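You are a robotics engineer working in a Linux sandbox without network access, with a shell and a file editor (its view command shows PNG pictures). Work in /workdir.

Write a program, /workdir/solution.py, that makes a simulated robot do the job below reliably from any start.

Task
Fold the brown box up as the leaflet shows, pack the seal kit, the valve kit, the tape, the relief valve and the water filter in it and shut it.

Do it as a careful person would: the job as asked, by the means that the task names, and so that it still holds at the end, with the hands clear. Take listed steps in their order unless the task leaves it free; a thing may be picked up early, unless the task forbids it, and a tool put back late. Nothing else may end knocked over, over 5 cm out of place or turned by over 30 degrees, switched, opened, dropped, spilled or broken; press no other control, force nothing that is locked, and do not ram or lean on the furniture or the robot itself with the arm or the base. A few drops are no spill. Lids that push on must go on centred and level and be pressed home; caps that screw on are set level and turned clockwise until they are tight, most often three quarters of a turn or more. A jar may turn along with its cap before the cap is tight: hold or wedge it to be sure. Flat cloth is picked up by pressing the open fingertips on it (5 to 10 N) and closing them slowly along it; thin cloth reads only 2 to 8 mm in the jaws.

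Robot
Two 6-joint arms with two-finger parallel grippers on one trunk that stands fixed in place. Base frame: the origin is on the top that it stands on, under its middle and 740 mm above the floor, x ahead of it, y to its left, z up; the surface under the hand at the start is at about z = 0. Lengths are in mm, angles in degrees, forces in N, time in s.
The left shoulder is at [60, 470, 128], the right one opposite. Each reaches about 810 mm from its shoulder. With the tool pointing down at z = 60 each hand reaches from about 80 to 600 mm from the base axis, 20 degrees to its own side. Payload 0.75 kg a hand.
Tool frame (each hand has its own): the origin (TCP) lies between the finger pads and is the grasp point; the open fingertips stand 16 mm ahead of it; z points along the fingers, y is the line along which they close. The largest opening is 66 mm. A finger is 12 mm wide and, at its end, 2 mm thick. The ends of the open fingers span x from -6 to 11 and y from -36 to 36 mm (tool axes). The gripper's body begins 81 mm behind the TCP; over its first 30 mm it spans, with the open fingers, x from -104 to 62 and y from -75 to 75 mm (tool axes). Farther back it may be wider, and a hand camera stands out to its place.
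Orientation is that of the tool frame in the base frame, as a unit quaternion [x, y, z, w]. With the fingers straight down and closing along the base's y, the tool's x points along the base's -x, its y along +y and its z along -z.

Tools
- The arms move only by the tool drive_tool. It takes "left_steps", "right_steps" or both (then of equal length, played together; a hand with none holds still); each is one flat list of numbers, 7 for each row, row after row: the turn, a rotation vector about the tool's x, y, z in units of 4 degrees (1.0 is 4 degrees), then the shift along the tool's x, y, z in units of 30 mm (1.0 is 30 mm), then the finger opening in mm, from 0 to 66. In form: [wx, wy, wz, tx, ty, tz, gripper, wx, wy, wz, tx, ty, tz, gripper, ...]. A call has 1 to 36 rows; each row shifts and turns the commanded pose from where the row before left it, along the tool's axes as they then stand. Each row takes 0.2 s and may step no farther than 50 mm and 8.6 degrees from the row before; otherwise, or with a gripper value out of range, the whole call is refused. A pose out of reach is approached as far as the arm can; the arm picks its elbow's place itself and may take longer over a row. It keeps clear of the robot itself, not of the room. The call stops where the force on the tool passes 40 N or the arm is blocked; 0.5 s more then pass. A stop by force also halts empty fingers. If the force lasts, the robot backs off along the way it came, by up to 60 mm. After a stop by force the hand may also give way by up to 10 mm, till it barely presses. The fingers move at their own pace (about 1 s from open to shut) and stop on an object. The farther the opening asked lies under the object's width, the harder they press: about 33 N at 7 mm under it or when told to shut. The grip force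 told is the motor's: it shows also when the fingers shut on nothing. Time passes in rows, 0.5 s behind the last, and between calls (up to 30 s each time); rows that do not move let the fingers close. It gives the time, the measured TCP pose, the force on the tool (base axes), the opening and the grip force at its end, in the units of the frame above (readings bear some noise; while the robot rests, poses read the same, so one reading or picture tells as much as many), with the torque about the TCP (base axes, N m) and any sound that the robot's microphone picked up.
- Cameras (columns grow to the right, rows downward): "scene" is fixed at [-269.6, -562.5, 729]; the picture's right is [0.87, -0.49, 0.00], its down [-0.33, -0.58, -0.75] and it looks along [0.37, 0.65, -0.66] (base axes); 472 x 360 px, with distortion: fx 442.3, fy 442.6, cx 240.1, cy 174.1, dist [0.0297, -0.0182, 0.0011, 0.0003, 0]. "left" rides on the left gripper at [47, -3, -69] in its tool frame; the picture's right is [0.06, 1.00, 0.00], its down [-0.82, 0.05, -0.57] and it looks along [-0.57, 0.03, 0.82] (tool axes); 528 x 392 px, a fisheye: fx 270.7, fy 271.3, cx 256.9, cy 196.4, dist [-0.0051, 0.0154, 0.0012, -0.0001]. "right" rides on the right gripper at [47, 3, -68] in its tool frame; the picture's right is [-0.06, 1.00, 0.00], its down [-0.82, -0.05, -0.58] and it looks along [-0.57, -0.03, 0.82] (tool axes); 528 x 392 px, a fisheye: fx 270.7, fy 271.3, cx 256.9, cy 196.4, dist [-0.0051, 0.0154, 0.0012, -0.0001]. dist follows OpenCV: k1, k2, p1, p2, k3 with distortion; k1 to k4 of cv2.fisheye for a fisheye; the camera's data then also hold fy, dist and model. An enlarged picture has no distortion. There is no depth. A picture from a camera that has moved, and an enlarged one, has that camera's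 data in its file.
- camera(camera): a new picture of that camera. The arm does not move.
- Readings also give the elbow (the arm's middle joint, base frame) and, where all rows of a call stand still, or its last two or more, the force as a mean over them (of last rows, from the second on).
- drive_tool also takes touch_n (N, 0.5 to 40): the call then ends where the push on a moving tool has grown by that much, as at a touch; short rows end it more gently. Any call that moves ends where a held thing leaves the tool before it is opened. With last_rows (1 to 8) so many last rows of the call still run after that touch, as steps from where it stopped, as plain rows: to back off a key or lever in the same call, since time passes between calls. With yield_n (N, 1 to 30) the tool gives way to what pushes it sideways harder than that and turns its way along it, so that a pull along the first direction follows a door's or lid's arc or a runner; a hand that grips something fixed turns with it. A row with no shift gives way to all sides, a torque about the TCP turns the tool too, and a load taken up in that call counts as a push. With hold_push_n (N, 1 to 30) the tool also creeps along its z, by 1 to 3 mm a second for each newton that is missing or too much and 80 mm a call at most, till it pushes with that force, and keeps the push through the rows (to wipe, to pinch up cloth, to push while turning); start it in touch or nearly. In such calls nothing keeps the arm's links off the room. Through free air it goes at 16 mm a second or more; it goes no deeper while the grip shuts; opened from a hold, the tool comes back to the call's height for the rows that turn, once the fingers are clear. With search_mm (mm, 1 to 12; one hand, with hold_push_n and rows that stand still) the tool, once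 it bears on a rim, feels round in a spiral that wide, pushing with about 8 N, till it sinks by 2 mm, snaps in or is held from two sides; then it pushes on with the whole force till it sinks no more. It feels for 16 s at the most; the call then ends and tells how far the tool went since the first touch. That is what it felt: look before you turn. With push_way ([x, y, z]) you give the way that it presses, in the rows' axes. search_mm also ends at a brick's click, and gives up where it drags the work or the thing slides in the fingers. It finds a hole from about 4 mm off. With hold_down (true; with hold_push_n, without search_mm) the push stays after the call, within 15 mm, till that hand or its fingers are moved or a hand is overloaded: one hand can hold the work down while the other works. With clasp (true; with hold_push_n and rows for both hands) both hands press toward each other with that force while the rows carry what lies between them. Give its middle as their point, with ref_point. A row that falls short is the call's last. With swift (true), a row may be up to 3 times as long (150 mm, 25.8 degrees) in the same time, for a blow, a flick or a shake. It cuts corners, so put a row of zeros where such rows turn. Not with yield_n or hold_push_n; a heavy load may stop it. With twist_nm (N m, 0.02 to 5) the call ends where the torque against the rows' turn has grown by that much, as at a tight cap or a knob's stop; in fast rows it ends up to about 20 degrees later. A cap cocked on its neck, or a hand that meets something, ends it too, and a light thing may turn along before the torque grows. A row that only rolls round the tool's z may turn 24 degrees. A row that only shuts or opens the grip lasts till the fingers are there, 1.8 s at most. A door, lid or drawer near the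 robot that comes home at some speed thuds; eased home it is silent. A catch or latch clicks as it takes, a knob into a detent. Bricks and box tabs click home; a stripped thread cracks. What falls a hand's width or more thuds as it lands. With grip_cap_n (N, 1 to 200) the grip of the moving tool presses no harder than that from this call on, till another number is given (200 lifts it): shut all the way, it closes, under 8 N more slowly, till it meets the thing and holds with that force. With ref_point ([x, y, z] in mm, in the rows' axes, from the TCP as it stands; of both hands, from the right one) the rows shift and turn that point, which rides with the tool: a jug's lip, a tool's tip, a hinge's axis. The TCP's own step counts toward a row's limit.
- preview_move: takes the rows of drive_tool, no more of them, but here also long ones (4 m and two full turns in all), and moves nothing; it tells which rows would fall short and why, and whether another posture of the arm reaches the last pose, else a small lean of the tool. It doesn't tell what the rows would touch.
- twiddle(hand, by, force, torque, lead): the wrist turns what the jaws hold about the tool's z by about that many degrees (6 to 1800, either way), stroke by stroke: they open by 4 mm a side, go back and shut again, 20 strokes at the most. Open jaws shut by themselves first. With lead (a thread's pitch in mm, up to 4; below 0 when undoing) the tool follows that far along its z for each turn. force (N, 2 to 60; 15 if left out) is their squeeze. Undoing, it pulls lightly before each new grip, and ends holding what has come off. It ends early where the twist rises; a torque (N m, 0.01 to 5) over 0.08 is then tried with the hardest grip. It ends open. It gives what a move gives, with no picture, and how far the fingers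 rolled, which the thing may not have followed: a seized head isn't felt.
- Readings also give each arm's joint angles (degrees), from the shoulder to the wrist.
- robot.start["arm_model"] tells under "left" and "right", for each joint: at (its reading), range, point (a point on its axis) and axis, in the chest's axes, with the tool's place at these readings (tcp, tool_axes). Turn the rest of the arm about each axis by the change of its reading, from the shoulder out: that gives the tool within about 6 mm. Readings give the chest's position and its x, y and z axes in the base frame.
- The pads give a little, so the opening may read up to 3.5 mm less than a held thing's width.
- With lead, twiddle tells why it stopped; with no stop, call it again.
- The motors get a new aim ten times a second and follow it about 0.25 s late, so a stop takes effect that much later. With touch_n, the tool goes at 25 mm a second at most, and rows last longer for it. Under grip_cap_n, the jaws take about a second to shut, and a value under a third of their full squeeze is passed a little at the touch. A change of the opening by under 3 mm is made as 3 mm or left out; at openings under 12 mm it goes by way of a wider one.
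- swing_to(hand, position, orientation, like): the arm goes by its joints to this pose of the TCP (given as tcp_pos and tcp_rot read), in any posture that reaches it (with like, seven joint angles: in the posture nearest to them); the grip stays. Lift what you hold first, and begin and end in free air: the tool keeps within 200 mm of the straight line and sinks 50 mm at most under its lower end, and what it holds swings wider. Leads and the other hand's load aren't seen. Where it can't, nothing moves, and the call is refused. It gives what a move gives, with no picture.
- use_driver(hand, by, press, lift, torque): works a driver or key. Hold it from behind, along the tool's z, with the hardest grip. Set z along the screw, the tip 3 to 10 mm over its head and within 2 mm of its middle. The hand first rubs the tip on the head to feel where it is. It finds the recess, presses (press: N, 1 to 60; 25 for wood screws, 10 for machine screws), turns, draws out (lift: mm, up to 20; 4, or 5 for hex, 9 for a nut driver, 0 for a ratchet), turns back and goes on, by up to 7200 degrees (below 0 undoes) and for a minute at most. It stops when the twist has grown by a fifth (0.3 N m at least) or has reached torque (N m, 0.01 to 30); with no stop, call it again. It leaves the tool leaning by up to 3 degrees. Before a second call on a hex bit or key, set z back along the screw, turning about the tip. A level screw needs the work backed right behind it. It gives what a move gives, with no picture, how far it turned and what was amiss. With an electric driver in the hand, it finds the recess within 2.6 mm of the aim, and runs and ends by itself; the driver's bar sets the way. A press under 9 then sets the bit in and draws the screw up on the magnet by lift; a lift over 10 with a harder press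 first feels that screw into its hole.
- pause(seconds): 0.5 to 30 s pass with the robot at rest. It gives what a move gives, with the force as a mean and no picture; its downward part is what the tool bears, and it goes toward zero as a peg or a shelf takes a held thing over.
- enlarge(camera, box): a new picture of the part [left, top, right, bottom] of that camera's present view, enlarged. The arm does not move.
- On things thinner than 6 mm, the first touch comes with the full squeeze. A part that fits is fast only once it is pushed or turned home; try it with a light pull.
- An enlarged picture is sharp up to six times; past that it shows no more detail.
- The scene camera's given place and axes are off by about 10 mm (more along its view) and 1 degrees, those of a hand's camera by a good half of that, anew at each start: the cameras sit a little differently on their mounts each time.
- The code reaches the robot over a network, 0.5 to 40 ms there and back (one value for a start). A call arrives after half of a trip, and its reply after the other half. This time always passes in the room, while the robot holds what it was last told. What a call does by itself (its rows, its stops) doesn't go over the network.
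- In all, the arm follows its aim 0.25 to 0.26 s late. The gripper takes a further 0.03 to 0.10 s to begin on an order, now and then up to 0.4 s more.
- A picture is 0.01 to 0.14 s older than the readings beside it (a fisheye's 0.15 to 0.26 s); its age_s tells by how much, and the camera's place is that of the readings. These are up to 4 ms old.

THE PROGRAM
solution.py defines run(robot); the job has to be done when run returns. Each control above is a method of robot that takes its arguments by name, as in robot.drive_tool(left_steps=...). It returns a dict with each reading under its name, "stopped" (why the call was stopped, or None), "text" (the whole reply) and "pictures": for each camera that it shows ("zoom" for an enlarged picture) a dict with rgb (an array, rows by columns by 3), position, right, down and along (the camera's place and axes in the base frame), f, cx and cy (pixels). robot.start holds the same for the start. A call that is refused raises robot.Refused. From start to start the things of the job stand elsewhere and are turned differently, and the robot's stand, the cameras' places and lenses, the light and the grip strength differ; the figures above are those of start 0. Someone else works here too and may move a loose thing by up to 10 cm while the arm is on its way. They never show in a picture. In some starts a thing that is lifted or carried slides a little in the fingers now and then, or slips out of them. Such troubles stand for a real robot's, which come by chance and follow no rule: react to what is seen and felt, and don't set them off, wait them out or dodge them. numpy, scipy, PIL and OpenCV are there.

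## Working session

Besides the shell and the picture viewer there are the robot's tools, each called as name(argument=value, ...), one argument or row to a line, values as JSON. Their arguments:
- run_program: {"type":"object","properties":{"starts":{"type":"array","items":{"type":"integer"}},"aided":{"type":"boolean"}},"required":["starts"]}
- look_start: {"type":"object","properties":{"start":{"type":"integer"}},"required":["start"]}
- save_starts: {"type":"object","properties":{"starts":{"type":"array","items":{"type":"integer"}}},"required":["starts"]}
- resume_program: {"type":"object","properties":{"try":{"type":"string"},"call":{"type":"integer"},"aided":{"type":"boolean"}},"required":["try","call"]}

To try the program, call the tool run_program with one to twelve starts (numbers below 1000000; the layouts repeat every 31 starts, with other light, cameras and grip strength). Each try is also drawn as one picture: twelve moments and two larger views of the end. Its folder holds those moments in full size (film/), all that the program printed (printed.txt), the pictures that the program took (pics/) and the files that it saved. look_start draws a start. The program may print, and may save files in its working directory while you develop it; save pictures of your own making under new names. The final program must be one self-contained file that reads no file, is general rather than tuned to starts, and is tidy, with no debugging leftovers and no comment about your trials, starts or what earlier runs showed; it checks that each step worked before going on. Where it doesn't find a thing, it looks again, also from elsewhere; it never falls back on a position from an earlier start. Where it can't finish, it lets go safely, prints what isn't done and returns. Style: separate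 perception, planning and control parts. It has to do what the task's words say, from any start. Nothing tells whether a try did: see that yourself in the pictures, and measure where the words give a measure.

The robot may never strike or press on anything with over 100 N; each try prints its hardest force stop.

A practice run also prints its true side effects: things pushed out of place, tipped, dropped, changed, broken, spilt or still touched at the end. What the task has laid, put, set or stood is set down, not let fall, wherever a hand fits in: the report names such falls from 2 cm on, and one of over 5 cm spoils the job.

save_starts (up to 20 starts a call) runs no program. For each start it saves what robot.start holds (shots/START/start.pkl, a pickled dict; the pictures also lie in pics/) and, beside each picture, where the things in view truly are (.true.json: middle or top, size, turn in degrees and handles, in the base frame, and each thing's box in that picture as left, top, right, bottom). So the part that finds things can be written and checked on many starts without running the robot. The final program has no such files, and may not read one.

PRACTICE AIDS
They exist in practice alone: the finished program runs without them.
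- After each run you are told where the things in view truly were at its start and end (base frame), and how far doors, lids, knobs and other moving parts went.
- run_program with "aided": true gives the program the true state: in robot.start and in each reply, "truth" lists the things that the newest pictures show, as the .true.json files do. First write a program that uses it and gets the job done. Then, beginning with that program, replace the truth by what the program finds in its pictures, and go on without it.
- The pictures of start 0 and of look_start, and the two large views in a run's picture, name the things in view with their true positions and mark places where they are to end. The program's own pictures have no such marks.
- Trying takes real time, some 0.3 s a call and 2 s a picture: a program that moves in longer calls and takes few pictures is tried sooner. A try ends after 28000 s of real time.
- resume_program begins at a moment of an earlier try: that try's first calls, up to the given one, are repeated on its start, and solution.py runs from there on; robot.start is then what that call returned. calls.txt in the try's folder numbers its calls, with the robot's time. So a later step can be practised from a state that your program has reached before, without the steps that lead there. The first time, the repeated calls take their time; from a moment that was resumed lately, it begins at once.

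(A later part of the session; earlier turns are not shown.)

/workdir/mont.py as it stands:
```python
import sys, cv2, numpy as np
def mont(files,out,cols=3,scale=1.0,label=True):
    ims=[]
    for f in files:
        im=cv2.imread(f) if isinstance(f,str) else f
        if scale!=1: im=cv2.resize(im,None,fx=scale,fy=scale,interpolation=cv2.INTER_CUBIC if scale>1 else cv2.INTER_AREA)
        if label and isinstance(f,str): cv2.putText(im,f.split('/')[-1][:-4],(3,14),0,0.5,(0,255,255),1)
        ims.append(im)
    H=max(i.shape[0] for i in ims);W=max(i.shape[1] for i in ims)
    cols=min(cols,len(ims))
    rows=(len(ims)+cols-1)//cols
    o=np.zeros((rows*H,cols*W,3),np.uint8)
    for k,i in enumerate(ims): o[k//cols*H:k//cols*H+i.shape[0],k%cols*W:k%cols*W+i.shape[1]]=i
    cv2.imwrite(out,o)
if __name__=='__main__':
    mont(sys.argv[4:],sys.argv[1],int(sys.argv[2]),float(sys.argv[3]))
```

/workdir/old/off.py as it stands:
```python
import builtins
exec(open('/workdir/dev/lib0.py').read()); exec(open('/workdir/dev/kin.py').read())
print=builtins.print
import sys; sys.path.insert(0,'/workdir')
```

```bash
cd /workdir && cat src/g_cell.py dev/dbg.py dev/e.py; cat log.sh mk.sh ch.sh
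```

```text
MIDDLE = (120.0, 0.0, 0.0)      # of the part of the table that the hands reach


class Cell:
    """Both arms, the cameras and what is known of the table."""

    def __init__(self, robot):
        self.link = Link(robot)
        self.arms = {hand: Arm(self.link, hand) for hand in ("left", "right")}
        self.back, self.front = self.arms.values()      # the arms at the box's lid and at its front wall
        self.room = Room([arm.kinematics.shoulder for arm in self.arms.values()], Box(*MIDDLE))
        self.gains = dict.fromkeys(("scene", *self.arms), 1.0)
        self.scene = self.view("scene", robot.start["pictures"]["scene"])
        self.balance([self.scene])

    @property
    def box(self):
        return self.room.box

    def other(self, arm):
        return self.arms["left" if arm.hand == "right" else "right"]

    def assess(self, arm, motions, boxes=None, spared=()):
        return Planner(arm, self.room).assess(motions, boxes or [self.box], spared)

    def choose(self, arm, styles, motion, spared=()):
        """The style of a motion that suits an arm best while the other one stays where it is."""
        merits = [Planner(arm, self.room, self.other(arm).balls()).assess([motion(style)], [self.box], spared)[0][0]
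                  for style in styles]
        note("merit", round(max(merits), 1), styles[np.argmax(merits)])
        if max(merits) < -6:
            raise Trouble(f"the {arm.hand} hand has no room to work")
        return styles[np.argmax(merits)]

    def travel(self, goals):
        """Takes one arm or both through free air to their aims, by way of their rest if need be."""
        for arm, aim in goals.items():
            if aim.gap is not None and aim.gap < arm.gap - 10:
                arm.grip(aim.gap)
        if not (self.try_travel(goals)
                or self.try_travel({arm: self.resting(arm) for arm in goals}) and self.try_travel(goals)):
            raise Trouble("an arm has no free way")
        for arm in goals:
            if not arm.in_step:
                arm.swing(arm.q)

    def try_travel(self, goals):
        """Moves the arms together if they can, else in turn; tells whether there was a way."""
        joints = {arm: arm.joints_for([aim])[0] for arm, aim in goals.items()}
        gaps = {arm: max(arm.read("finger_gap"), aim.gap or 0) for arm, aim in goals.items()}

        def steps(arm, other_balls=None):
            way = Planner(arm, self.room, other_balls).route(joints[arm], gaps[arm])
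            return way and arm.steps_through(way, goals[arm].gap)

        for arm in goals:
            arm.bias = np.zeros(6)
        if len(goals) == 2:
            both = {arm: steps(arm) for arm in goals}
            if all(both.values()) and self.pass_freely(both, gaps):
                play(both)
                return True
        for first in goals:
            second = self.other(first)
            plan = {first: steps(first, second.balls())}
            if plan[first] and second in goals:
                plan[second] = steps(second, first.balls(joints[first], gaps[first]))
            if all(plan.values()):
                for arm, own in plan.items():
                    play({arm: own})
                return True
        return False

    @staticmethod
    def pass_freely(steps, gaps):
        apart = []
        for index in range(max(map(len, steps.values()))):
            (centres, radii), (other_centres, other_radii) = (
                arm.balls(own[min(index, len(own) - 1)][0], gaps[arm]) for arm, own in steps.items())
            apart.append((cdist(centres, other_centres) - radii[:, None] - other_radii).min())
        return min(apart) > max(8, min(35, apart[0] - 2, apart[-1] - 2))

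    def wait(self, seconds=0.5):
        return self.link.call("pause", seconds=seconds)["text"]

    def view(self, camera, picture=None):
        picture = picture or self.link.call("camera", camera=camera)["pictures"][camera]
        view = View(camera, picture, self.gains[camera])
        view.hands = tuple(np.concatenate(parts) for parts in zip(*(arm.balls() for arm in self.arms.values())))
        return view

    def balance(self, views):
        """Learns the colour cast of the camera that took these views."""
        gains = colour_gains(views)
        self.gains[views[0].camera] *= gains
        for view in views:
            view.rgb *= gains

    def look(self, arm):
        """A picture by the hand's camera, with that camera's true place."""
        view = self.view(arm.hand)
        view.joints = arm.read_joints()
        view.position, view.axes = arm.errors.camera_place(arm.kinematics, view)
        return view

    def zoom(self, point, width):
        """An enlarged picture by the scene camera of so many mm round a point."""
        scene = self.scene
        half = vec(0.5, 0.38) * width * scene.focal / np.linalg.norm(point - scene.position)
        size = vec(*scene.rgb.shape[1::-1])
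        middle = np.clip(scene.project(point), np.minimum(half, size / 2), np.maximum(size - half, size / 2))
        corners = np.r_[np.maximum(middle - half, 0), np.minimum(middle + half, size)]
        reply = self.link.call("enlarge", camera="scene", box=corners.astype(int).tolist())
        view = self.view("scene", reply["pictures"]["zoom"])
        view.position, view.axes = scene.position, scene.axes @ scene.told[1].T @ view.axes
        return view

    def resting(self, arm):
        """The open hand high and drawn back to its own side."""
        toward = self.box.at(0, 0, 0) - arm.kinematics.shoulder
        return replace(arm.aim_of(vec(0.8 * atan2(toward[1], toward[0]), -28, 108, 0, 85, 0)), gap=OPEN)

    def rest(self):
        self.travel({arm: self.resting(arm) for arm in self.arms.values()})

    def let_go(self):
        """Takes the push off both hands, loosens their grip and draws them back from the work."""
        for arm in self.arms.values():
            with suppress(Trouble):
                arm.load = None
                arm.follow([arm.aim.moved(ZERO, gap=None)])
                arm.grip(min(OPEN, arm.read("finger_gap") + 16), grip_cap_n=200)
                if arm.aim.point[2] < 200:
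                    ways = [[arm.aim.backed(by, gap=None), arm.aim.backed(by).moved((60 - by) * Z, gap=None)]
                            for by in (45, 20, 0)]
                    arm.follow(ways[self.assess(arm, ways, spared=None)[0].argmax()])

    def survey(self):
        """Looks for blank, leaflet and board in the scene picture; tells whether all are seen."""
        box, share = search_box([self.scene], Box(*MIDDLE), 300, 180)
        if share < 0.2:
            return False
        self.room.box, _ = fit_box([self.scene], box, {"x": 5, "y": 5, "yaw": 2}, (3,))
        self.back, self.front = sorted(self.arms.values(), key=lambda arm: -box.local(arm.kinematics.shoulder)[1])
        return self.find_furniture([self.scene])

    def find_furniture(self, views):
        """The leaflet faces the blank from its right; the board may lie anywhere."""
        beside = Placed(*self.box.at(350, -110, 0)[:2], self.box.yaw - 90)
        found = (search([(view, [LEAFLET_BORDER]) for view in views], beside, 240, 50, 20),
                 search([(view, [BOARD_BORDER]) for view in views], Placed(*MIDDLE), 380, 90, 20))
        self.room.leaflet, self.room.board = (place if share > 0.22 else None for place, share in found)
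        return bool(self.room.leaflet and self.room.board)

    def view_blank(self):
        """Pictures of the flat blank from several postures of both arms."""
        postures = []
        for arm, end in ((self.back, 1), (self.front, -1)):
            targets = [self.box.at(x, end * y, 0) for x in (-110, 0, 110) for y in (-30, 60, 130)]
            postures.append(spread_out(Planner(arm, self.room).lookouts(targets, (170, 260), 900), 5))
        views = []
        for pair in zip(*postures):
            goals = {arm: arm.aim_of(q) for arm, q in zip((self.back, self.front), pair)}
            crowded = Planner(self.back, self.room, self.front.balls(pair[1])).clearance(pair[0], OPEN)[0] < 40
            for lookers in ([[arm] for arm in goals] if crowded else [goals]):
                with suppress(Trouble):
                    self.travel({arm: goals[arm] if arm in lookers else self.resting(arm) for arm in goals})
                    self.wait()
                    views += [self.look(arm) for arm in lookers]
        return views

    def calibrate(self, views):
        """Learns the errors of arms and hand cameras from the flat blank; tells whether all fits."""
        errors, sightings = {}, []
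        for hand, arm in self.arms.items():
            own = [view for view in views if view.camera == hand]
            if len(own) < 3:
                return False
            self.balance(own)
            errors[hand] = ArmErrors(np.r_[np.zeros(9), camera_shift(own, arm.mount), ZERO])
            for view in own:
                view.position, view.axes = errors[hand].camera_place(arm.kinematics, view)
                edges = align_view(view, self.box)
                if len(edges[0]) > 40:
                    sightings.append((view, edges))
            if sum(view.camera == hand for view, _ in sightings) < 3:
                return False
        errors, box, miss = fit_arm_errors({hand: arm.kinematics for hand, arm in self.arms.items()},
                                           sightings, errors, self.box)
        note("calib", [len(edges[0]) for _, edges in sightings], round(miss, 2))
        if miss > 0.6:
            return False
        self.room.box = box
        for hand, arm in self.arms.items():
            arm.errors = errors[hand]
            arm.swing(arm.q)
        return True

    def get_ready(self):
        """Finds the things on the table and calibrates all cameras; looks anew where that fails."""
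        for _ in range(4):
            self.room.doubt = 25.0
            seen, before = self.survey(), self.scene
            for arm in self.arms.values():
                arm.swing(Planner(arm, self.room).raised(arm.q, 30))
            self.rest()
            views = self.view_blank() if seen else []
            self.rest()
            self.scene = self.view("scene")
            if seen and self.relocated([self.scene]).off(self.box) < 8 and self.calibrate(views):
                align_view(self.scene, self.box)
                before.position, before.axes = self.scene.position, self.scene.axes
                self.room.doubt = 0.0
                if self.find_furniture([before, self.scene]):
                    return
        raise Trouble("the blank, the leaflet and the board are not all seen")

    def relocated(self, views):
        """The box where its silhouette is, if that is plainly not where it was taken to be."""
        found, share = search_box(views, self.box, 110, 35)
        return found if share > max(0.1, 1.4 * search_box(views, self.box, 2, 1, 2)[1] + 0.03) else self.box

    def measure(self, doubtful=(), loose=(), slack=5.0):
        """Looks with all cameras where the box is. `doubtful` creases may stand at any angle."""
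        self.wait()
        views = [self.look(arm) for arm in self.arms.values()] + [self.zoom(self.box.at(0, 30, 30), 560)]
        box = self.relocated(views)
        for name in doubtful:
            box = scan_crease(views, box, name, range(0, 121, 4))
        spreads = {"x": slack, "y": slack, "yaw": slack / 2.5, **dict.fromkeys([*doubtful, *loose], 5.0)}
        self.room.box, _ = fit_box(views, box, spreads)

    def approach(self, goals, loose=()):
        """Travels to aims at the box and makes sure that it has stayed in its place meanwhile."""
        planned = self.box
        self.travel(goals)
        self.measure([], loose)
        if self.box.off(planned) > 12:
            raise Trouble("the box is not where it was")
        for arm in goals:
            arm.trim()

    def spot_spare(self, name, views, near, reach, needed=0.48):
        """The spare where these views show it, or None."""
        place, share = search_spare(views, name, near, reach, self.room.level(near))
        if self.room.level(place) != self.room.level(near):
            place, share = search_spare(views, name, place, 20, self.room.level(place))
        note("spot", name, views[0].camera, round(place.x), round(place.y), round(place.yaw), round(float(share), 2))
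        return place if share > needed else None

    def find_spare(self, name):
        board = self.room.board
        return self.spot_spare(name, [self.zoom(board.at(0, 0, 0), 560)], board, 170) or self.hunt_spare(name)

    def hunt_spare(self, name):
        """The front hand looks for a spare from above: on the board, in the box and on the table round them."""
        arm, board = self.front, self.room.board
        shoulder = arm.kinematics.shoulder
        bearing = atan2(*(board.at(0, 0, 0) - shoulder)[1::-1])
        around = [Placed(*(shoulder + 330 * turn(Z, bearing + by) @ X)[:2], 0) for by in (-40, 0, 40)]
        for near in (board, self.box, *around, self.box, board):
            with suppress(Trouble):
                postures = Planner(arm, self.room, self.back.balls()).lookouts([near.at(0, 0, 0)], (230, 290), 200)
                self.travel({arm: replace(arm.aim_of(spread_out(postures, 1)[0]), gap=OPEN)})
                self.wait()
                if place := self.spot_spare(name, [self.look(arm)], near, 190):
                    return place
        raise Trouble(f"the {name} is nowhere to be seen")

import pickle,time,os,traceback,builtins
np.set_printoptions(precision=1,suppress=True,linewidth=200)
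VIEWS=[]; T={}; LOG=[]; CALLS=[0]; CELL=[None]; PICS=[]; SEEN=[]
def note(*a):
    with open('out.txt','a') as f: builtins.print(*a,file=f)
def _truth(r):
    if 'truth' in r: SEEN[:]=[t['name'].replace('brown box ','') for t in r['truth']]
    for t in r.get('truth',[]): T[t['name'].replace('brown box ','')]=t
_call=Link.call
def _dcall(self,name,**k):
    r=_call(self,name,**k); CALLS[0]+=1; _truth(r); c=CELL[0]
    if 'left_tcp_pos' in r:
        extra=[l for l in r['text'].split('\n') if l and not l.startswith(('time','left_','right_','chest','left joints','right joints','stops so far'))]
        if extra and 'DRY' not in globals(): note('  !',[e[:230] for e in extra])
        if c and name=='drive_tool': LOG.append({h:(a.read_joints(),a.kinematics.inverse(*a.commanded,a.q),a.lead.copy(),a.aim.force,a.kinematics.weight_levers(a.q),len(k.get(h+'_steps',[]))//7,a.read('wrist_force')) for h,a in c.arms.items()})
    return r
Link.call=_dcall
def _wrapview(f):
    def g(self,*a,**k):
        v=f(self,*a,**k); d=dict(v.__dict__,maps={}); d['rgb']=np.round(v.rgb).astype(np.uint8); b=self.room.box
        PICS.append((d,(b.x,b.y,b.yaw,dict(b.angles)),dict(T),list(SEEN),CALLS[0])); return v
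    return g
Cell.look=_wrapview(Cell.look); Cell.zoom=_wrapview(Cell.zoom)
NAMES={'front':'front wall','rim':'wall top','inner':'inner wall','back':'back wall','flap':'lid flap','left wing':'left lid wing','right wing':'right lid wing'}
def true_angles(): return {n:T[NAMES.get(n,n)]['now'] for n in HINGES if NAMES.get(n,n) in T}
def true_box():
    b=T['brown box']; return Box(*b['centre'][:2],b['yaw']).folded(true_angles())
def short(n): return ''.join(w[0] for w in n.split()) if ' ' in n else n
def state():
    if 'brown box' not in T: return ''
    b=T['brown box']
    return f"[{b['centre'][0]:.0f} {b['centre'][1]:.0f} {b['yaw']:.0f}"+(f" t{b['tilt']}" if b.get('tilt') else '')+"] "+' '.join(f"{short(n)}{'=' if NAMES.get(n,n) in SEEN else '~'}{a:.0f}" for n,a in true_angles().items() if abs(a)>.5 and not(true_angles().get('inner',0)>85 and n in STANDING+FRONT and abs(a-90)<3))
def show(arm,tag='',only=None):
    c=CELL[0]; B=c.box; s=state()
    if only: s=' '.join(w for w in s.split() if w[0] in '[-0123456789t' or w.replace('~','=').split('=')[0] in only.split())
    f=lambda v:' '.join(f'{x:.1f}' for x in v)
    note(f"{str(tag):6} #{CALLS[0]} {arm.hand[0]} ({f(B.local(arm.pose(arm.aim.contact).point))}) e({f(arm.miss()@B.axes)}) F({' '.join(f'{x:.0f}' for x in vec(*arm.read('wrist_force'))@B.axes)}) g{arm.read('finger_gap'):.0f}",s)
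def key(r): return '_'.join(f'{v:.0f}' for v in r['left_tcp_pos']+r['right_tcp_pos'])
def _plain(o):
    if type(o).__module__==Box.__module__: return {'__c':type(o).__name__,'d':{k:_plain(v) for k,v in o.__dict__.items() if k not in('link','front','back','frames','maps')}}
    if isinstance(o,dict): return {k:_plain(v) for k,v in o.items()}
    if isinstance(o,list): return [_plain(v) for v in o]
    return o
def _live(o):
    if isinstance(o,dict) and '__c' in o:
        x=object.__new__(globals()[o['__c']]); x.__dict__.update({k:_live(v) for k,v in o['d'].items()}); return x
    if isinstance(o,dict): return {k:_live(v) for k,v in o.items()}
    if isinstance(o,list): return [_live(v) for v in o]
    return o
def checkpoint(c,name):
    r=c.link.call('pause',seconds=0.5); note('CHECKPOINT',name,'call',CALLS[0],'t',r['time'],state())
    os.makedirs('/tmp/ck',exist_ok=True)
    pickle.dump((name,CALLS[0],_plain(c),c.front.hand,dict(T),np.r_[r['left_tcp_pos'],r['right_tcp_pos'],r['time']]),open(f"/tmp/ck/{r['time']:.1f}_{key(r)}.pkl",'wb'))
def restore(robot):
    import glob
    r=robot.start; k=np.r_[r['time'],r['left_tcp_pos'],r['right_tcp_pos']]
    f=min(glob.glob('/tmp/ck/*.pkl'),key=lambda f:np.abs(np.array([float(x) for x in f[8:-4].split('_')])-k).sum()-1e-6*os.path.getmtime(f))
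    name,CALLS[0],p,fh,t,_=pickle.load(open(f,'rb')); T.update(t); c=_live(p); c.link=Link(robot)
    for a in c.arms.values(): a.link=c.link; c.link.arms.append(a); a.load=None
    c.scene.maps={}; c.front=c.arms[fh]; c.back=c.other(c.front); note('RESUMED',name,f,k); return c,name
def aided_room(c):
    for n,a in(('box leaflet','leaflet'),('spares board','board')):
        if n in T: setattr(c.room,a,Placed(*T[n]['centre'][:2],T[n]['yaw']))
    if c.room.leaflet is None and abs(wrap(c.box.yaw))<90: c.room.leaflet=Placed(385,85,-90)
def run(robot):
    t=time.time(); _truth(robot.start)
    try:
        if robot.start['time']<1: c,name=Cell(robot),None
        else: c,name=restore(robot)
        CELL[0]=c; exp(c,name)
    except Exception: note('EXC',' < '.join(f'{f.name}:{f.lineno}' for f in traceback.extract_tb(__import__('sys').exc_info()[2])[::-1]),traceback.format_exc().strip().split(chr(10))[-1])
    finally:
        pickle.dump((LOG,PICS),open('log.pkl','wb')); note('real',round(time.time()-t),'cpu',round(time.process_time()),state())
def setup(c):
    c.get_ready(); c.off=vec(c.box.x,c.box.y,c.box.yaw)-vec(*T['brown box']['centre'][:2],T['brown box']['yaw']) if T else None
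    note('ready',c.off,*[(a,vec(*astuple(getattr(c.room,a)))-(vec(*T[n]['centre'][:2],T[n]['yaw']) if n in T else 0)) for n,a in(('box leaflet','leaflet'),('spares board','board'))])
    checkpoint(c,'cal')
def trace(t): note('TROUBLE',f'#{CALLS[0]}',str(t)[:90],'|',' < '.join(f.name for f in traceback.extract_tb(t.__traceback__)[:0:-1]),state())
from dataclasses import astuple
def inst():
    if 'DRY' in globals(): return int(os.environ.get('I',0))
    for i in range(99):
        try: os.mkdir(f'/tmp/inst/{i}'); note('instance',i); return i
        except FileExistsError: pass
_measure=Cell.measure
USE_TRUTH=False
def _dmeasure(c,doubtful=(),loose=(),*a,**k):
    if 'DRY' in globals(): return
    r=_measure(c,doubtful,loose,*a,**k); b=c.box; ta=true_angles()
    if not T: return note(f"meas #{CALLS[0]} t{c.link.readings['time']:.0f}",vec(b.x,b.y,b.yaw),*[f"{short(n)} {b.angles[n]:.0f}" for n in (*doubtful,*loose)])
    d=vec(b.x,b.y,b.yaw)-vec(*T['brown box']['centre'][:2],T['brown box']['yaw'])-c.off; d[2]=wrap(d[2])
    note(f"meas #{CALLS[0]} t{c.link.readings['time']:.0f}",d,*[f"{short(n)} {b.angles[n]:.0f}/{ta.get(n,-99):.0f}" for n in (*doubtful,*loose)])
    bad={n:ta[n] for n in (*doubtful,*loose) if NAMES.get(n,n) in SEEN and abs(ta[n]-b.angles[n])>6}
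    if USE_TRUTH and bad: note('  BAD',bad); c.room.box=b.folded(bad)
    return r
Cell.measure=_dmeasure
def go(c,at,upto=99):
    if at is None: setup(c)
    j=Job(c); first=0 if at in(None,'cal') else int(at[1:])+1 if at[0]=='s' else 99
    for i,(what,f,d) in enumerate(j.steps()):
        if first<=i<=upto: j.attempt(f,d); checkpoint(c,f's{i}')
    return j
def peek(c,arm,tag,at=(0,-40,30),w=380,only=None):
    c.zoom(c.box.at(*at),w); show(arm,tag,only)
def why(c,arm,m,box=None,spared=()):
    P=Planner(arm,c.room); box=box or c.box; out=[]
    for q,aim in zip(arm.joints_for(m),m):
        ce,ra=arm.balls(q,aim.gap or 0); nf=2*len(FINGER_BALLS)
        box=aim.box or box; oc,orr=c.other(arm).balls()
        d={'other':(cdist(ce,oc)-orr).min(1)-5-ra,'thing':c.room.things_distance(ce)-ra,'room':c.room.distance(ce)-ra,'plinth':(c.room.plinth_distance(ce)-ra)[:-LINK_BALLS],'box':np.r_[box.distance(ce[:nf],spared)+8,box.distance(ce[nf:])]-ra,'table':np.r_[np.full(nf,99),ce[nf:,2]]-ra}
        k=min(d,key=lambda k:d[k].min()); e=P.ease(q[None])[0]
        out.append((f"{k}{d[k].argmin()}:{d[k].min():.0f}" if d[k].min()<18 else '.')+(f"/e{e:.0f}" if e<-2 else ''))
    note('why',arm.hand[0],*out)
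_ts=Job.take_stand
def _dts(self,styles,motion,spots,press,boxes,spared,*a):
    if os.environ.get('WHY'):
        for s in styles[:int(os.environ['WHY'])]:
            for arm in(self.cell.back,self.cell.front): why(self.cell,arm,motion(s),boxes[0])
    return _ts(self,styles,motion,spots,press,boxes,spared,*a)
Job.take_stand=_dts
_ch=Cell.choose
def _dch(c,arm,styles,motion,spared=()):
    if os.environ.get('CH'):
        for s in styles[:int(os.environ['CH'])]: note(s); why(c,arm,motion(s),None,spared)
    return _ch(c,arm,styles,motion,spared)
Cell.choose=_dch
def exp(c,at):
    j=go(c,at)
#!/bin/bash
# prints out.txt of every start of the newest run (or run $1)
cd /workdir; n=${1:-$(ls runs | tail -1 | cut -d_ -f1)}; date +%H:%M
for d in runs/${n}_*; do echo "### $d"; grep -v -E "${X:-^calib}" $d/out.txt | grep -E "${G:-.}" | cut -c1-${W:-170} | tail -${N:-60}; done
cd /workdir; cat src/*.py dev/dbg.py dev/e.py > solution.py; rm -rf /tmp/inst; mkdir -m 777 /tmp/inst
#!/bin/bash
# dry-runs layout $1 and shows the choices made after checkpoint $2
cd /workdir; CH=${CH:-18} L=99000 python3 dry.py $1 | awk '/CHECKPOINT '$2' /{f=1} f' | cut -c1-150 | awk '/^why/{print p, $0; next} /^(\(|-?[0-9]$)/{p=$0; next} {print}'
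```

```bash
cd /workdir && cat src/c_perception.py; cat dev/off.py
```

```text
# ======================================================================================
# Perception
# ======================================================================================

class View:
    """A picture with its camera. `axes` holds the picture's right, down and along as columns."""

    def __init__(self, camera, picture, gains=1.0):
        self.camera = camera
        self.rgb = cv2.GaussianBlur(np.asarray(picture["rgb"], np.float32), (0, 0), 0.7) * gains
        self.position = np.array(picture["position"], float)
        self.axes = np.array([picture["right"], picture["down"], picture["along"]], float).T
        self.told = self.position, self.axes
        self.focal = vec(picture["f"], picture.get("fy", picture["f"]))
        self.centre = vec(picture["cx"], picture["cy"])
        self.fisheye = picture.get("model") == "fisheye"
        self.distortion = picture.get("dist", np.zeros(5))
        self.joints = None                          # of the arm that carries the camera, as read
        self.hands = np.empty((0, 3)), np.empty(0)  # balls that may hide things
        self.maps = {}

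    def project(self, points, place=None):
        position, axes = place or (self.position, self.axes)
        seen = (points - position) @ axes
        k = self.distortion
        if self.fisheye:
            radius = np.hypot(seen[..., :1], seen[..., 1:2]) + 1e-9
            angle = np.arctan2(radius, seen[..., 2:])
            flat = seen[..., :2] / radius * angle * np.polyval([k[3], k[2], k[1], k[0], 1], angle ** 2)
        else:
            flat = np.clip(seen[..., :2] / np.maximum(seen[..., 2:], 1.0), -1.1, 1.1)
            r2 = (flat ** 2).sum(-1, keepdims=True)
            skew = vec(k[3], k[2])
            flat = flat * (np.polyval([k[4], k[1], k[0], 1], r2) + 2 * (flat @ skew)[..., None]) + r2 * skew
        return flat * self.focal + self.centre

    def covers(self, pixels, margin=0):
        height, width = self.rgb.shape[:2]
        return ((pixels >= margin) & (pixels <= vec(width, height) - 1 - margin)).all(-1)

    def colours(self, pixels):
        """Colours at a two-dimensional array of pixels."""
        return cv2.remap(self.rgb, pixels.astype(np.float32), None, cv2.INTER_LINEAR)

    def evidence(self, colour):
        """A picture of how strongly the colour shows; not a number where an arm is in the way."""
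        if colour not in self.maps:
            strength = 0.7 * np.abs(np.log((self.rgb.max(-1) + 6) / (100 if colour == BLACK else 25)))
            shown = (colour.matches(self.rgb) * strength).astype(np.float32)
            for centre, radius in zip(*self.hands):
                depth = (centre - self.position) @ self.axes[:, 2]
                if depth > radius + 12:
                    cv2.circle(shown, np.round(self.project(centre)).astype(int).tolist(),
                               int(self.focal[0] * (radius + 3) / depth), np.nan, -1)
            self.maps[colour] = shown
        return self.maps[colour]

    def behind_hands(self, points, margin=2.0):
        centres, radii = self.hands
        centres = centres - self.position
        apart = np.linalg.norm(centres, axis=1) > radii + 12
        centres, radii = centres[apart], radii[apart]
        rays = points - self.position
        along = unit(rays) @ centres.T
        aside = (centres ** 2).sum(1) - along ** 2
        nearer = (along > 0) & (along < np.linalg.norm(rays, axis=-1, keepdims=True) + radii)
        return (nearer & (aside < (radii + margin) ** 2)).any(-1)


def chroma(rgb):
    """Redness and warmth: the logarithms of red over green and of green over blue."""
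    logs = np.log(np.maximum(rgb, 0) + 6)
    return logs[..., :2] - logs[..., 1:]


@dataclass(frozen=True)
class Colour:
    """Ranges of redness, warmth and brightness in a balanced picture."""
    redness: tuple
    warmth: tuple
    brightness: tuple = (42, np.inf)

    def matches(self, rgb):
        values = np.concatenate([chroma(rgb), rgb.max(-1, keepdims=True)], -1)
        low, high = np.array([self.redness, self.warmth, self.brightness]).T
        return ((values > low) & (values < high)).all(-1)


BROWN = Colour((0.04, 0.26), (0.06, 0.54))
PALE = Colour((-0.1, 0.08), (-0.1, 0.17), (70, np.inf))
PAPER = Colour((-0.1, 0.5), (-0.1, 0.8))
BLUE = Colour((-2.0, -0.13), (-2.0, -0.1), (30, np.inf))
YELLOW = Colour((0.0, 0.45), (0.55, 4.0))
BLACK = Colour((-0.17, 0.2), (-0.25, 0.25), (-1, 94))
TABLE = vec(80, 105, 82)


def colour_gains(views):
    """Factors that take a camera's cast and brightness out, judged by the green table top."""
    rgb = np.concatenate([view.rgb[::4, ::4].reshape(-1, 3) for view in views])
    rgb = rgb[(rgb[:, 1] > 0.35 * np.percentile(rgb[:, 1], 95)) & (chroma(rgb)[:, 1] > 0)]
    redness = chroma(rgb)[:, 0]
    return (TABLE / np.median(rgb[redness < np.percentile(redness, 2) + 0.1], 0)).astype(np.float32)


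class Border:
    """Points round a plain-coloured part of a thing, in the thing's frame, and the directions out of it."""

    def __init__(self, colour, outlines, spacing, hole=False):
        points, out = [], []
        for corners in map(np.array, outlines):
            ends = np.roll(corners, -1, 0)
            normal = np.cross(corners, ends).sum(0) * (-1 if hole else 1)
            for start, end in zip(corners, ends):
                count = 1 + int(np.linalg.norm(end - start) / spacing)
                points += [start + (k + 0.5) / count * (end - start) for k in range(count)]
                out += [unit(np.cross(end - start, normal))] * count
        self.colour, self.points, self.out = colour, np.array(points), np.array(out)

    def contrast(self, view, places, margin):
        """For each row of x, y and yaw and each point: 1 where the colour ends there, -1 where it begins."""
        own = np.r_[self.points - margin * self.out, self.points + margin * self.out]
        spots = own @ turn(Z, -places[:, 2]) + (places * vec(1, 1, 0))[:, None]
        values = cv2.remap(view.evidence(self.colour), view.project(spots).astype(np.float32), None,
                           cv2.INTER_LINEAR, borderValue=np.nan)
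        return np.nan_to_num(np.tanh(4 * np.subtract(*np.hsplit(values, 2))))


def rectangle(length, width, z, middle=0.0):
    return [(middle + x * length / 2, y * width / 2, z) for x, y in ((-1, -1), (1, -1), (1, 1), (-1, 1))]


def circle(radius, z):
    return [(radius * cos(angle), radius * sin(angle), z) for angle in range(0, 360, 15)]


def box_border(box, view):
    """The box's silhouette as that view has it."""
    outlines = [box.local(box.point(name, np.c_[panel.outline, np.full(len(panel.outline), CARD / 2)]))
                for name, panel in PANELS.items()]
    border = Border(BROWN, outlines, 24)
    rays = (border.points + 7 * border.out) @ box.axes.T + box.at(0, 0, 0) - view.position
    free = ~behind_card(view, box, view.position + 3 * rays, -1)
    border.points, border.out = border.points[free], border.out[free]
    return border


def prism(start, end, radius):
    return [(x, radius * cos(angle), 10.5 + radius * sin(angle)) for x in (start, end) for angle in range(0, 360, 60)]


LEAFLET_BORDER = Border(PAPER, [[(x, min(y, LEAFLET_TOP), LEAFLET[2] if y > 0 else 2)
                                 for x, y, _ in rectangle(*2 * LEAFLET)]], 20)
BOARD_BORDER = Border(PALE, [rectangle(2 * BOARD[0] - 5, 2 * BOARD[1] - 5, BOARD[2])], 20)
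KIT = rectangle(70, 45, 0) + rectangle(70, 45, 20)
LOOKS = {       # for each spare its convex parts: colour, corners and whether it is a hole
    "seal kit": [(BLUE, KIT, False)],
    "valve kit": [(YELLOW, KIT, False)],
    "tape": [(PALE, circle(25.5, 18), False), (PALE, circle(12.5, 18), True)],
    "relief valve": [(YELLOW, prism(-11, 17, 11.5), False), (BLACK, prism(-28, -19, 9), False)],
    "water filter": [(BLACK, prism(-17, 17, 11.5), False)],
}


def spare_borders(name, level, place=None, view=None):
    """The silhouettes of a spare that lies at this height: as the view has them, or else from above."""
    borders = []
    for colour, corners, hole in LOOKS[name]:
        corners = np.array(corners, float) + level * Z
        if view:
            flat = view.project(corners @ place.axes.T + place.at(0, 0, 0))
        else:
            flat, corners[:, 2] = corners[:, :2], corners[:, 2].mean()
        hull = cv2.convexHull(flat.astype(np.float32), returnPoints=False)[:, 0]
        borders.append(Border(colour, [corners[hull]], 7 if name == "tape" else 4, hole))
    return borders


def search(sights, near, reach, swing, step):
    """Where a thing stands within `reach` and `swing` of `near`, and the share of its border that is seen.

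    `sights` are pairs of a view and the thing's borders. The grid begins at `step` and is refined.
    """
    size = max(np.linalg.norm(border.points[:, :2], axis=1).max() for border in sights[0][1])

    def best_round(middle, reach, swing, step):
        twist = min(20.0, np.degrees(1.2 * step / size))
        shifts, twists = (by * np.arange(-np.ceil(most / by), np.ceil(most / by) + 1)
                          for most, by in ((reach, step), (swing, twist)))
        found = []
        for yaw in twists:
            places = middle + np.array(list(itertools.product(shifts, shifts, [yaw])))
            shares = np.mean([np.hstack([border.contrast(view, places, 0.8 * step + 0.6) for border in borders]).mean(1)
                              for view, borders in sights], 0)
            found.append((shares.max(), *places[shares.argmax()]))
        return sorted(found, reverse=True)

    found = best_round(vec(near.x, near.y, near.yaw), reach, swing, step)[:6]
    while step > 1.1:
        found = [best_round(vec(*place), step, min(swing, np.degrees(step / size)), step / 2)[0]
                 for _, *place in found]
        step /= 2
    share, *place = max(found)
    return replace(near, x=place[0], y=place[1], yaw=place[2]), share


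def search_box(views, near, reach, swing, step=16):
    return search([(view, [box_border(near, view)]) for view in views], near, reach, swing, step)


def search_spare(views, name, near, reach, level):
    """Where a spare lies in the view that shows it best, and the share of its border that is seen."""
    found, swing = [], 0 if name == "tape" else 180
    for view in views:
        place, _ = search([(view, spare_borders(name, level))], Placed(near.x, near.y, 0), reach, swing, 7)
        found.append(search([(view, spare_borders(name, level, place, view))], place, 6, swing / 10, 3))
    return max(found, key=lambda pair: pair[1])


class Edges:
    """Sample points along the cut edges of the card, on both of its faces."""

    def __init__(self):
        rows = []
        for index, (name, panel) in enumerate(PANELS.items()):
            for outline in [panel.outline] + (SLOTS if name == "base" else []):
                for start, end in zip(np.array(outline), np.roll(outline, -1, 0)):
                    length = np.linalg.norm(end - start)
                    along = (end - start) / length
                    out = vec(along[1], -along[0])
                    out *= np.sign(outline_distance(outline, (start + end) / 2 + 0.3 * out))
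                    out *= -1 if outline in SLOTS else 1
                    for way in np.linspace(2.5, length - 2.5, int(length / 5)):
                        point = start + way * along
                        if outline in SLOTS or not self.on_card(point + out):
                            rows += [(index, *point, z, *out, 0) for z in (0, CARD)]
        rows = np.array(rows)
        self.panel, self.points, self.out = rows[:, 0].astype(int), rows[:, 1:4], rows[:, 4:]

    @staticmethod
    def on_card(point):
        return any(outline_distance(panel.outline, point) < 0 for panel in PANELS.values())

    def place(self, box, which=slice(None)):
        """The samples in the base frame, and the orientations of their panels."""
        frames = box.frames
        rotation = np.array([frames[name][0] for name in PANELS])[self.panel[which]]
        shift = np.array([frames[name][1] for name in PANELS])[self.panel[which]]
        return np.einsum("nij,nj->ni", rotation, self.points[which]) + shift, rotation

    def expect(self, view, box, wanted=True):
        """The samples that the view should show, their pixels and the outward normals there."""
        points, rotation = self.place(box)
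        face = rotation[:, :, 2] * np.where(self.points[:, 2:] > 0, 1, -1)
        pixels = view.project(points)
        facing = (unit(view.position - points) * face).sum(1) > 0.12
        which = np.flatnonzero(wanted & facing & view.covers(pixels, 6))
        which = which[~view.behind_hands(points[which])]
        which = which[~behind_card(view, box, points[which], self.panel[which])]
        points, pixels = points[which], pixels[which]
        out = np.einsum("nij,nj->ni", rotation[which], self.out[which])
        along = view.project(points + 0.5 * np.cross(out, face[which])) - pixels
        normal = unit(along[:, ::-1] * vec(1, -1))
        normal *= np.sign(((view.project(points + 0.5 * out) - pixels) * normal).sum(1))[:, None]
        return which, pixels, normal

    def find(self, view, box, reach):
        return self.trace(view, self.expect(view, box), reach)

    @staticmethod
    def trace(view, samples, reach):
        """Those of the expected samples where card really ends within `reach` pixels, and where."""
        which, pixels, normal = samples
        if not len(which):
            return which, pixels, normal
        offsets = np.arange(-reach - 3, reach + 3.01, 0.5)
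        rgb = view.colours(pixels[:, None] + offsets[:, None] * normal[:, None])
        red, redness = rgb[..., 0], chroma(rgb)[..., 0]
        fall = red[:, 5:-7] - red[:, 7:-5]
        darker = np.minimum(red[:, 9:-3], red[:, 12:]) < 0.62 * red[:, :-12]
        ends = BROWN.matches(rgb[:, :-12]) & (darker | (redness[:, :-12] - redness[:, 12:] > 0.13))
        ends &= (fall > 4) & (fall >= np.roll(fall, 1, 1)) & (fall > np.roll(fall, -1, 1))
        ends[:, [0, -1]] = False
        found = np.flatnonzero(ends.any(1))
        best = np.where(ends[found], np.abs(offsets[6:-6]), np.inf).argmin(1)
        before, peak, after = (fall[found, best + k] for k in (-1, 0, 1))
        offset = offsets[6:-6][best] + 0.25 * (before - after) / (before - 2 * peak + after - 1e-6)
        return which[found], pixels[found] + offset[:, None] * normal[found], normal[found]


def behind_card(view, box, points, own_panel):
    hidden = np.zeros(len(points), bool)
    frames = box.frames
    for index, (name, panel) in enumerate(PANELS.items()):
        rotation, shift = frames[name]
        eye, far = (view.position - shift) @ rotation, (points - shift) @ rotation
        beyond = (far[:, 2] - CARD / 2) * -np.sign(eye[2] - CARD / 2)
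        crossing = np.flatnonzero((beyond > 0) & (own_panel != index))
        share = (CARD / 2 - eye[2]) / (far[crossing, 2:] - eye[2])
        hidden[crossing] |= outline_distance(panel.outline, eye + share * (far[crossing] - eye)) < 1.0
    return hidden


EDGES = Edges()


def robust_fit(misses, guess, mean, spread, scale):
    """Gauss-Newton fit with Cauchy weights and a normal prior; gives values and their spreads."""
    values = np.array(guess, float)
    for _ in range(2):
        miss = misses(values)
        slope = np.array([(misses(values + 0.01 * e) - miss) / 0.01 for e in np.eye(len(values))]).T
        step = np.zeros(len(values))
        for _ in range(6):
            weight = 1 / (scale ** 2 + (miss + slope @ step) ** 2) / 4
            normal = slope.T * weight @ slope + np.diag(spread ** -2.0)
            step = np.linalg.solve(normal, (mean - values) / spread ** 2 - slope.T @ (weight * miss))
        values += step
    return values, np.sqrt(np.diag(np.linalg.inv(normal)))


def edge_misses(view, box, found, place=None):
    which, pixels, normal = found
    return ((view.project(EDGES.place(box, which)[0], place) - pixels) * normal).sum(1)


def align_view(view, box):
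    """Moves the view's camera until the flat blank lies as pictured; gives the edges that agree."""
    rough, _ = search_box([view], box, 110, 10)
    rotation = turn(Z, box.yaw - rough.yaw)
    view.position = box.at(0, 0, 0) + rotation @ (view.position - rough.at(0, 0, 0))
    view.axes = rotation @ view.axes
    position, axes, change = view.position, view.axes, np.zeros(6)

    def place(values):
        return position + values[:3], from_rotvec(values[3:]) @ axes

    for reach in (20, 12, 6, 3):
        found = EDGES.find(view, box, reach)
        change, _ = robust_fit(lambda values: edge_misses(view, box, found, place(values)),
                               change, np.zeros(6), vec(20, 20, 20, 4, 4, 4), reach / 6)
        view.position, view.axes = place(change)
    agree = np.abs(edge_misses(view, box, found)) < 1.0
    return tuple(part[agree] for part in found)


def agreement(views, box, panels, reach=4):
    """How many edge samples of these panels the views should show, and how many they do show."""
    indices = [list(PANELS).index(name) for name in panels]
    expected = found = 0
    for view in views:
        samples = EDGES.expect(view, box, np.isin(EDGES.panel, indices))
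        expected += len(samples[0])
        found += len(EDGES.trace(view, samples, reach)[0])
    return expected, found


def scan_crease(views, box, name, angles):
    """The box with the crease at that one of the angles which suits the views best."""
    carried = [name]
    for other, panel in PANELS.items():
        if panel.parent in carried:
            carried.append(other)

    def fitness(angle):
        expected, found = agreement(views, box.folded({name: angle}), carried)
        return (found + 1) / (expected + 6) - abs(angle - box.angles[name]) / 1000

    return box.folded({name: float(max(angles, key=fitness))})


def fit_box(views, box, spreads, reaches=(14, 7, 3)):
    """Fits the box's place and creases to the edges in the views.

    `spreads` says how far "x", "y", "yaw" and any crease may be off; the same is given back.
    """
    names = list(spreads)
    mean = np.array([box.angles[name] if name in HINGES else getattr(box, name) for name in names])

    def shaped(values):
        given = dict(zip(names, values))
        place = {name: given.pop(name) for name in names if name not in HINGES}
        return replace(box, **place).folded(given)

    def misses(values):
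        return np.concatenate([edge_misses(view, shaped(values), f) for view, f in zip(views, found)])

    values = mean
    for reach in reaches:
        found = [EDGES.find(view, shaped(values), reach) for view in views]
        values, left = robust_fit(misses, values, mean, np.array(list(spreads.values())), reach / 5)
    return shaped(values), dict(zip(names, left))


def camera_shift(views, mount):
    """How far a hand's camera sits off its told place (tool axes), from where the open fingers show."""
    def border(grown):
        backs = np.linspace(1.5, 16, 6)
        one = np.array([(7.75 + 0.25 * d + grown, 1.5 + 0.41 * d, 16 - d + grown) for d in backs]
                       + [(x, -1.4 * grown, 16) for x in np.linspace(-1, 7, 6)]
                       + [(-1.75 - 0.35 * d, 0.1 * d - 1.5 * grown, 16 - d) for d in backs]) + OPEN / 2 * Y
        return np.vstack([one, one * vec(1, -1, 1)])

    brightness = np.percentile([view.rgb.max(-1) for view in views], 60, axis=0)
    light = np.clip(brightness, 25, 105).astype(np.float32)
    best = ZERO
    for step, reach, grown in ((1.5, 24, 1.0), (0.4, 2.4, 0.5), (0.1, 0.6, 0.3)):
        steps = np.arange(-reach, reach + 0.01, step)
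        shifts = best + np.stack(np.meshgrid(steps, steps, steps), -1).reshape(-1, 1, 3)
        outside, inside = (cv2.remap(light, views[0].project(border(side * grown) - shifts, mount)
                                     .astype(np.float32).reshape(len(steps) ** 2, -1, 2), None, cv2.INTER_LINEAR)
                           for side in (1, -1))
        contrast = (outside - inside).reshape(len(shifts), -1).mean(1)
        best = shifts[contrast.argmax(), 0]
    return best


@dataclass(frozen=True)
class ArmErrors:
    """How an arm truly differs from its readings: joints, base, camera place and camera turn."""
    values: np.ndarray = field(default_factory=lambda: np.zeros(15))
    SPREAD = vec(1, 1, 1, 3, 3, 3, 1.5, 1.5, 1.5, 0.4, 0.4, 0.4, 0.4, 0.4, 0.4)

    @property
    def joints(self):
        return self.values[:6]

    @property
    def base(self):
        return self.values[6:9]

    def camera_place(self, kinematics, view):
        (told_tcp, tcp), (told_tool, tool) = kinematics.forward([view.joints, view.joints + self.joints])
        position, axes = view.told
        askew = tool @ from_rotvec(self.values[12:])
        from_tip = (position - told_tcp) @ told_tool + self.values[9:12] - TIP
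        return tcp + self.base + tool @ TIP + askew @ from_tip, askew @ told_tool.T @ axes


def fit_arm_errors(kinematics, sightings, errors, box):
    """Refines both arms' errors and the flat blank's place from (view, edges) pairs of the hands."""
    hands = list(errors)

    def unpack(values):
        fitted = {hand: ArmErrors(values[3 + 15 * k:18 + 15 * k]) for k, hand in enumerate(hands)}
        return fitted, Box(*values[:3])

    def misses(values):
        fitted, placed = unpack(values)
        points = EDGES.place(placed)[0]
        places = [fitted[view.camera].camera_place(kinematics[view.camera], view) for view, _ in sightings]
        return np.concatenate([((view.project(points[which], place) - pixels) * normal).sum(1)
                               for (view, (which, pixels, normal)), place in zip(sightings, places)])

    values = mean = np.r_[box.x, box.y, box.yaw, np.concatenate([errors[hand].values for hand in hands])]
    spread = np.r_[30, 30, 5, np.tile(ArmErrors.SPREAD, len(hands))]
    for scale in (10.0, 2.5, 0.7):
        values, _ = robust_fit(misses, values, mean, spread, scale)
    return (*unpack(values), np.median(np.abs(misses(values))))
import sys,glob,pickle,json,time
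sys.path.insert(0,'/workdir')
from mont import mont
for _f in sorted(glob.glob('/workdir/src/*.py')): exec(compile(open(_f).read(),_f,'exec'))
np.set_printoptions(precision=1,suppress=True,linewidth=200)
def shot(n):
    st=pickle.load(open(f'/workdir/shots/{n}/start.pkl','rb')); T={}
    for f in glob.glob(f'/workdir/shots/{n}/pics/*.true.json'):
        d=json.load(open(f))
        for t in (d if isinstance(d,list) else d['things']): T[t['name']]=t
    return st,T
def bgr(v,s=1): return cv2.resize(np.clip(v.rgb[...,::-1],0,255).astype(np.uint8),None,fx=s,fy=s,interpolation=cv2.INTER_CUBIC)
def dots(im,px,c=(0,0,255),s=1,r=1):
    for u in np.reshape(px,(-1,2)):
        if np.abs(u).max()<3000: cv2.circle(im,(int(round((u[0]+.5)*s-.5)),int(round((u[1]+.5)*s-.5))),r,c,-1)
    return im
import os
SH=sorted(int(n) for n in os.listdir('/workdir/shots'))
def layouts():
    L={}
    for n in SH:
        _,T=shot(n)
        for k,t in T.items(): L.setdefault(n%31,{}).setdefault(k,[]).append((n,t))
    return L
def mkview(d):
    v=object.__new__(View); v.__dict__.update(d); v.rgb=d['rgb'].astype(np.float32); v.maps={}; return v
def data54(n):
    D=pickle.load(open(f'/workdir/runs/054_start{n}/views.pkl','rb'))
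    return {k:([mkview(x) for x in v] if k=='cal' else mkview(v) if isinstance(v,dict) and 'rgb' in v else v) for k,v in D.items()}
```

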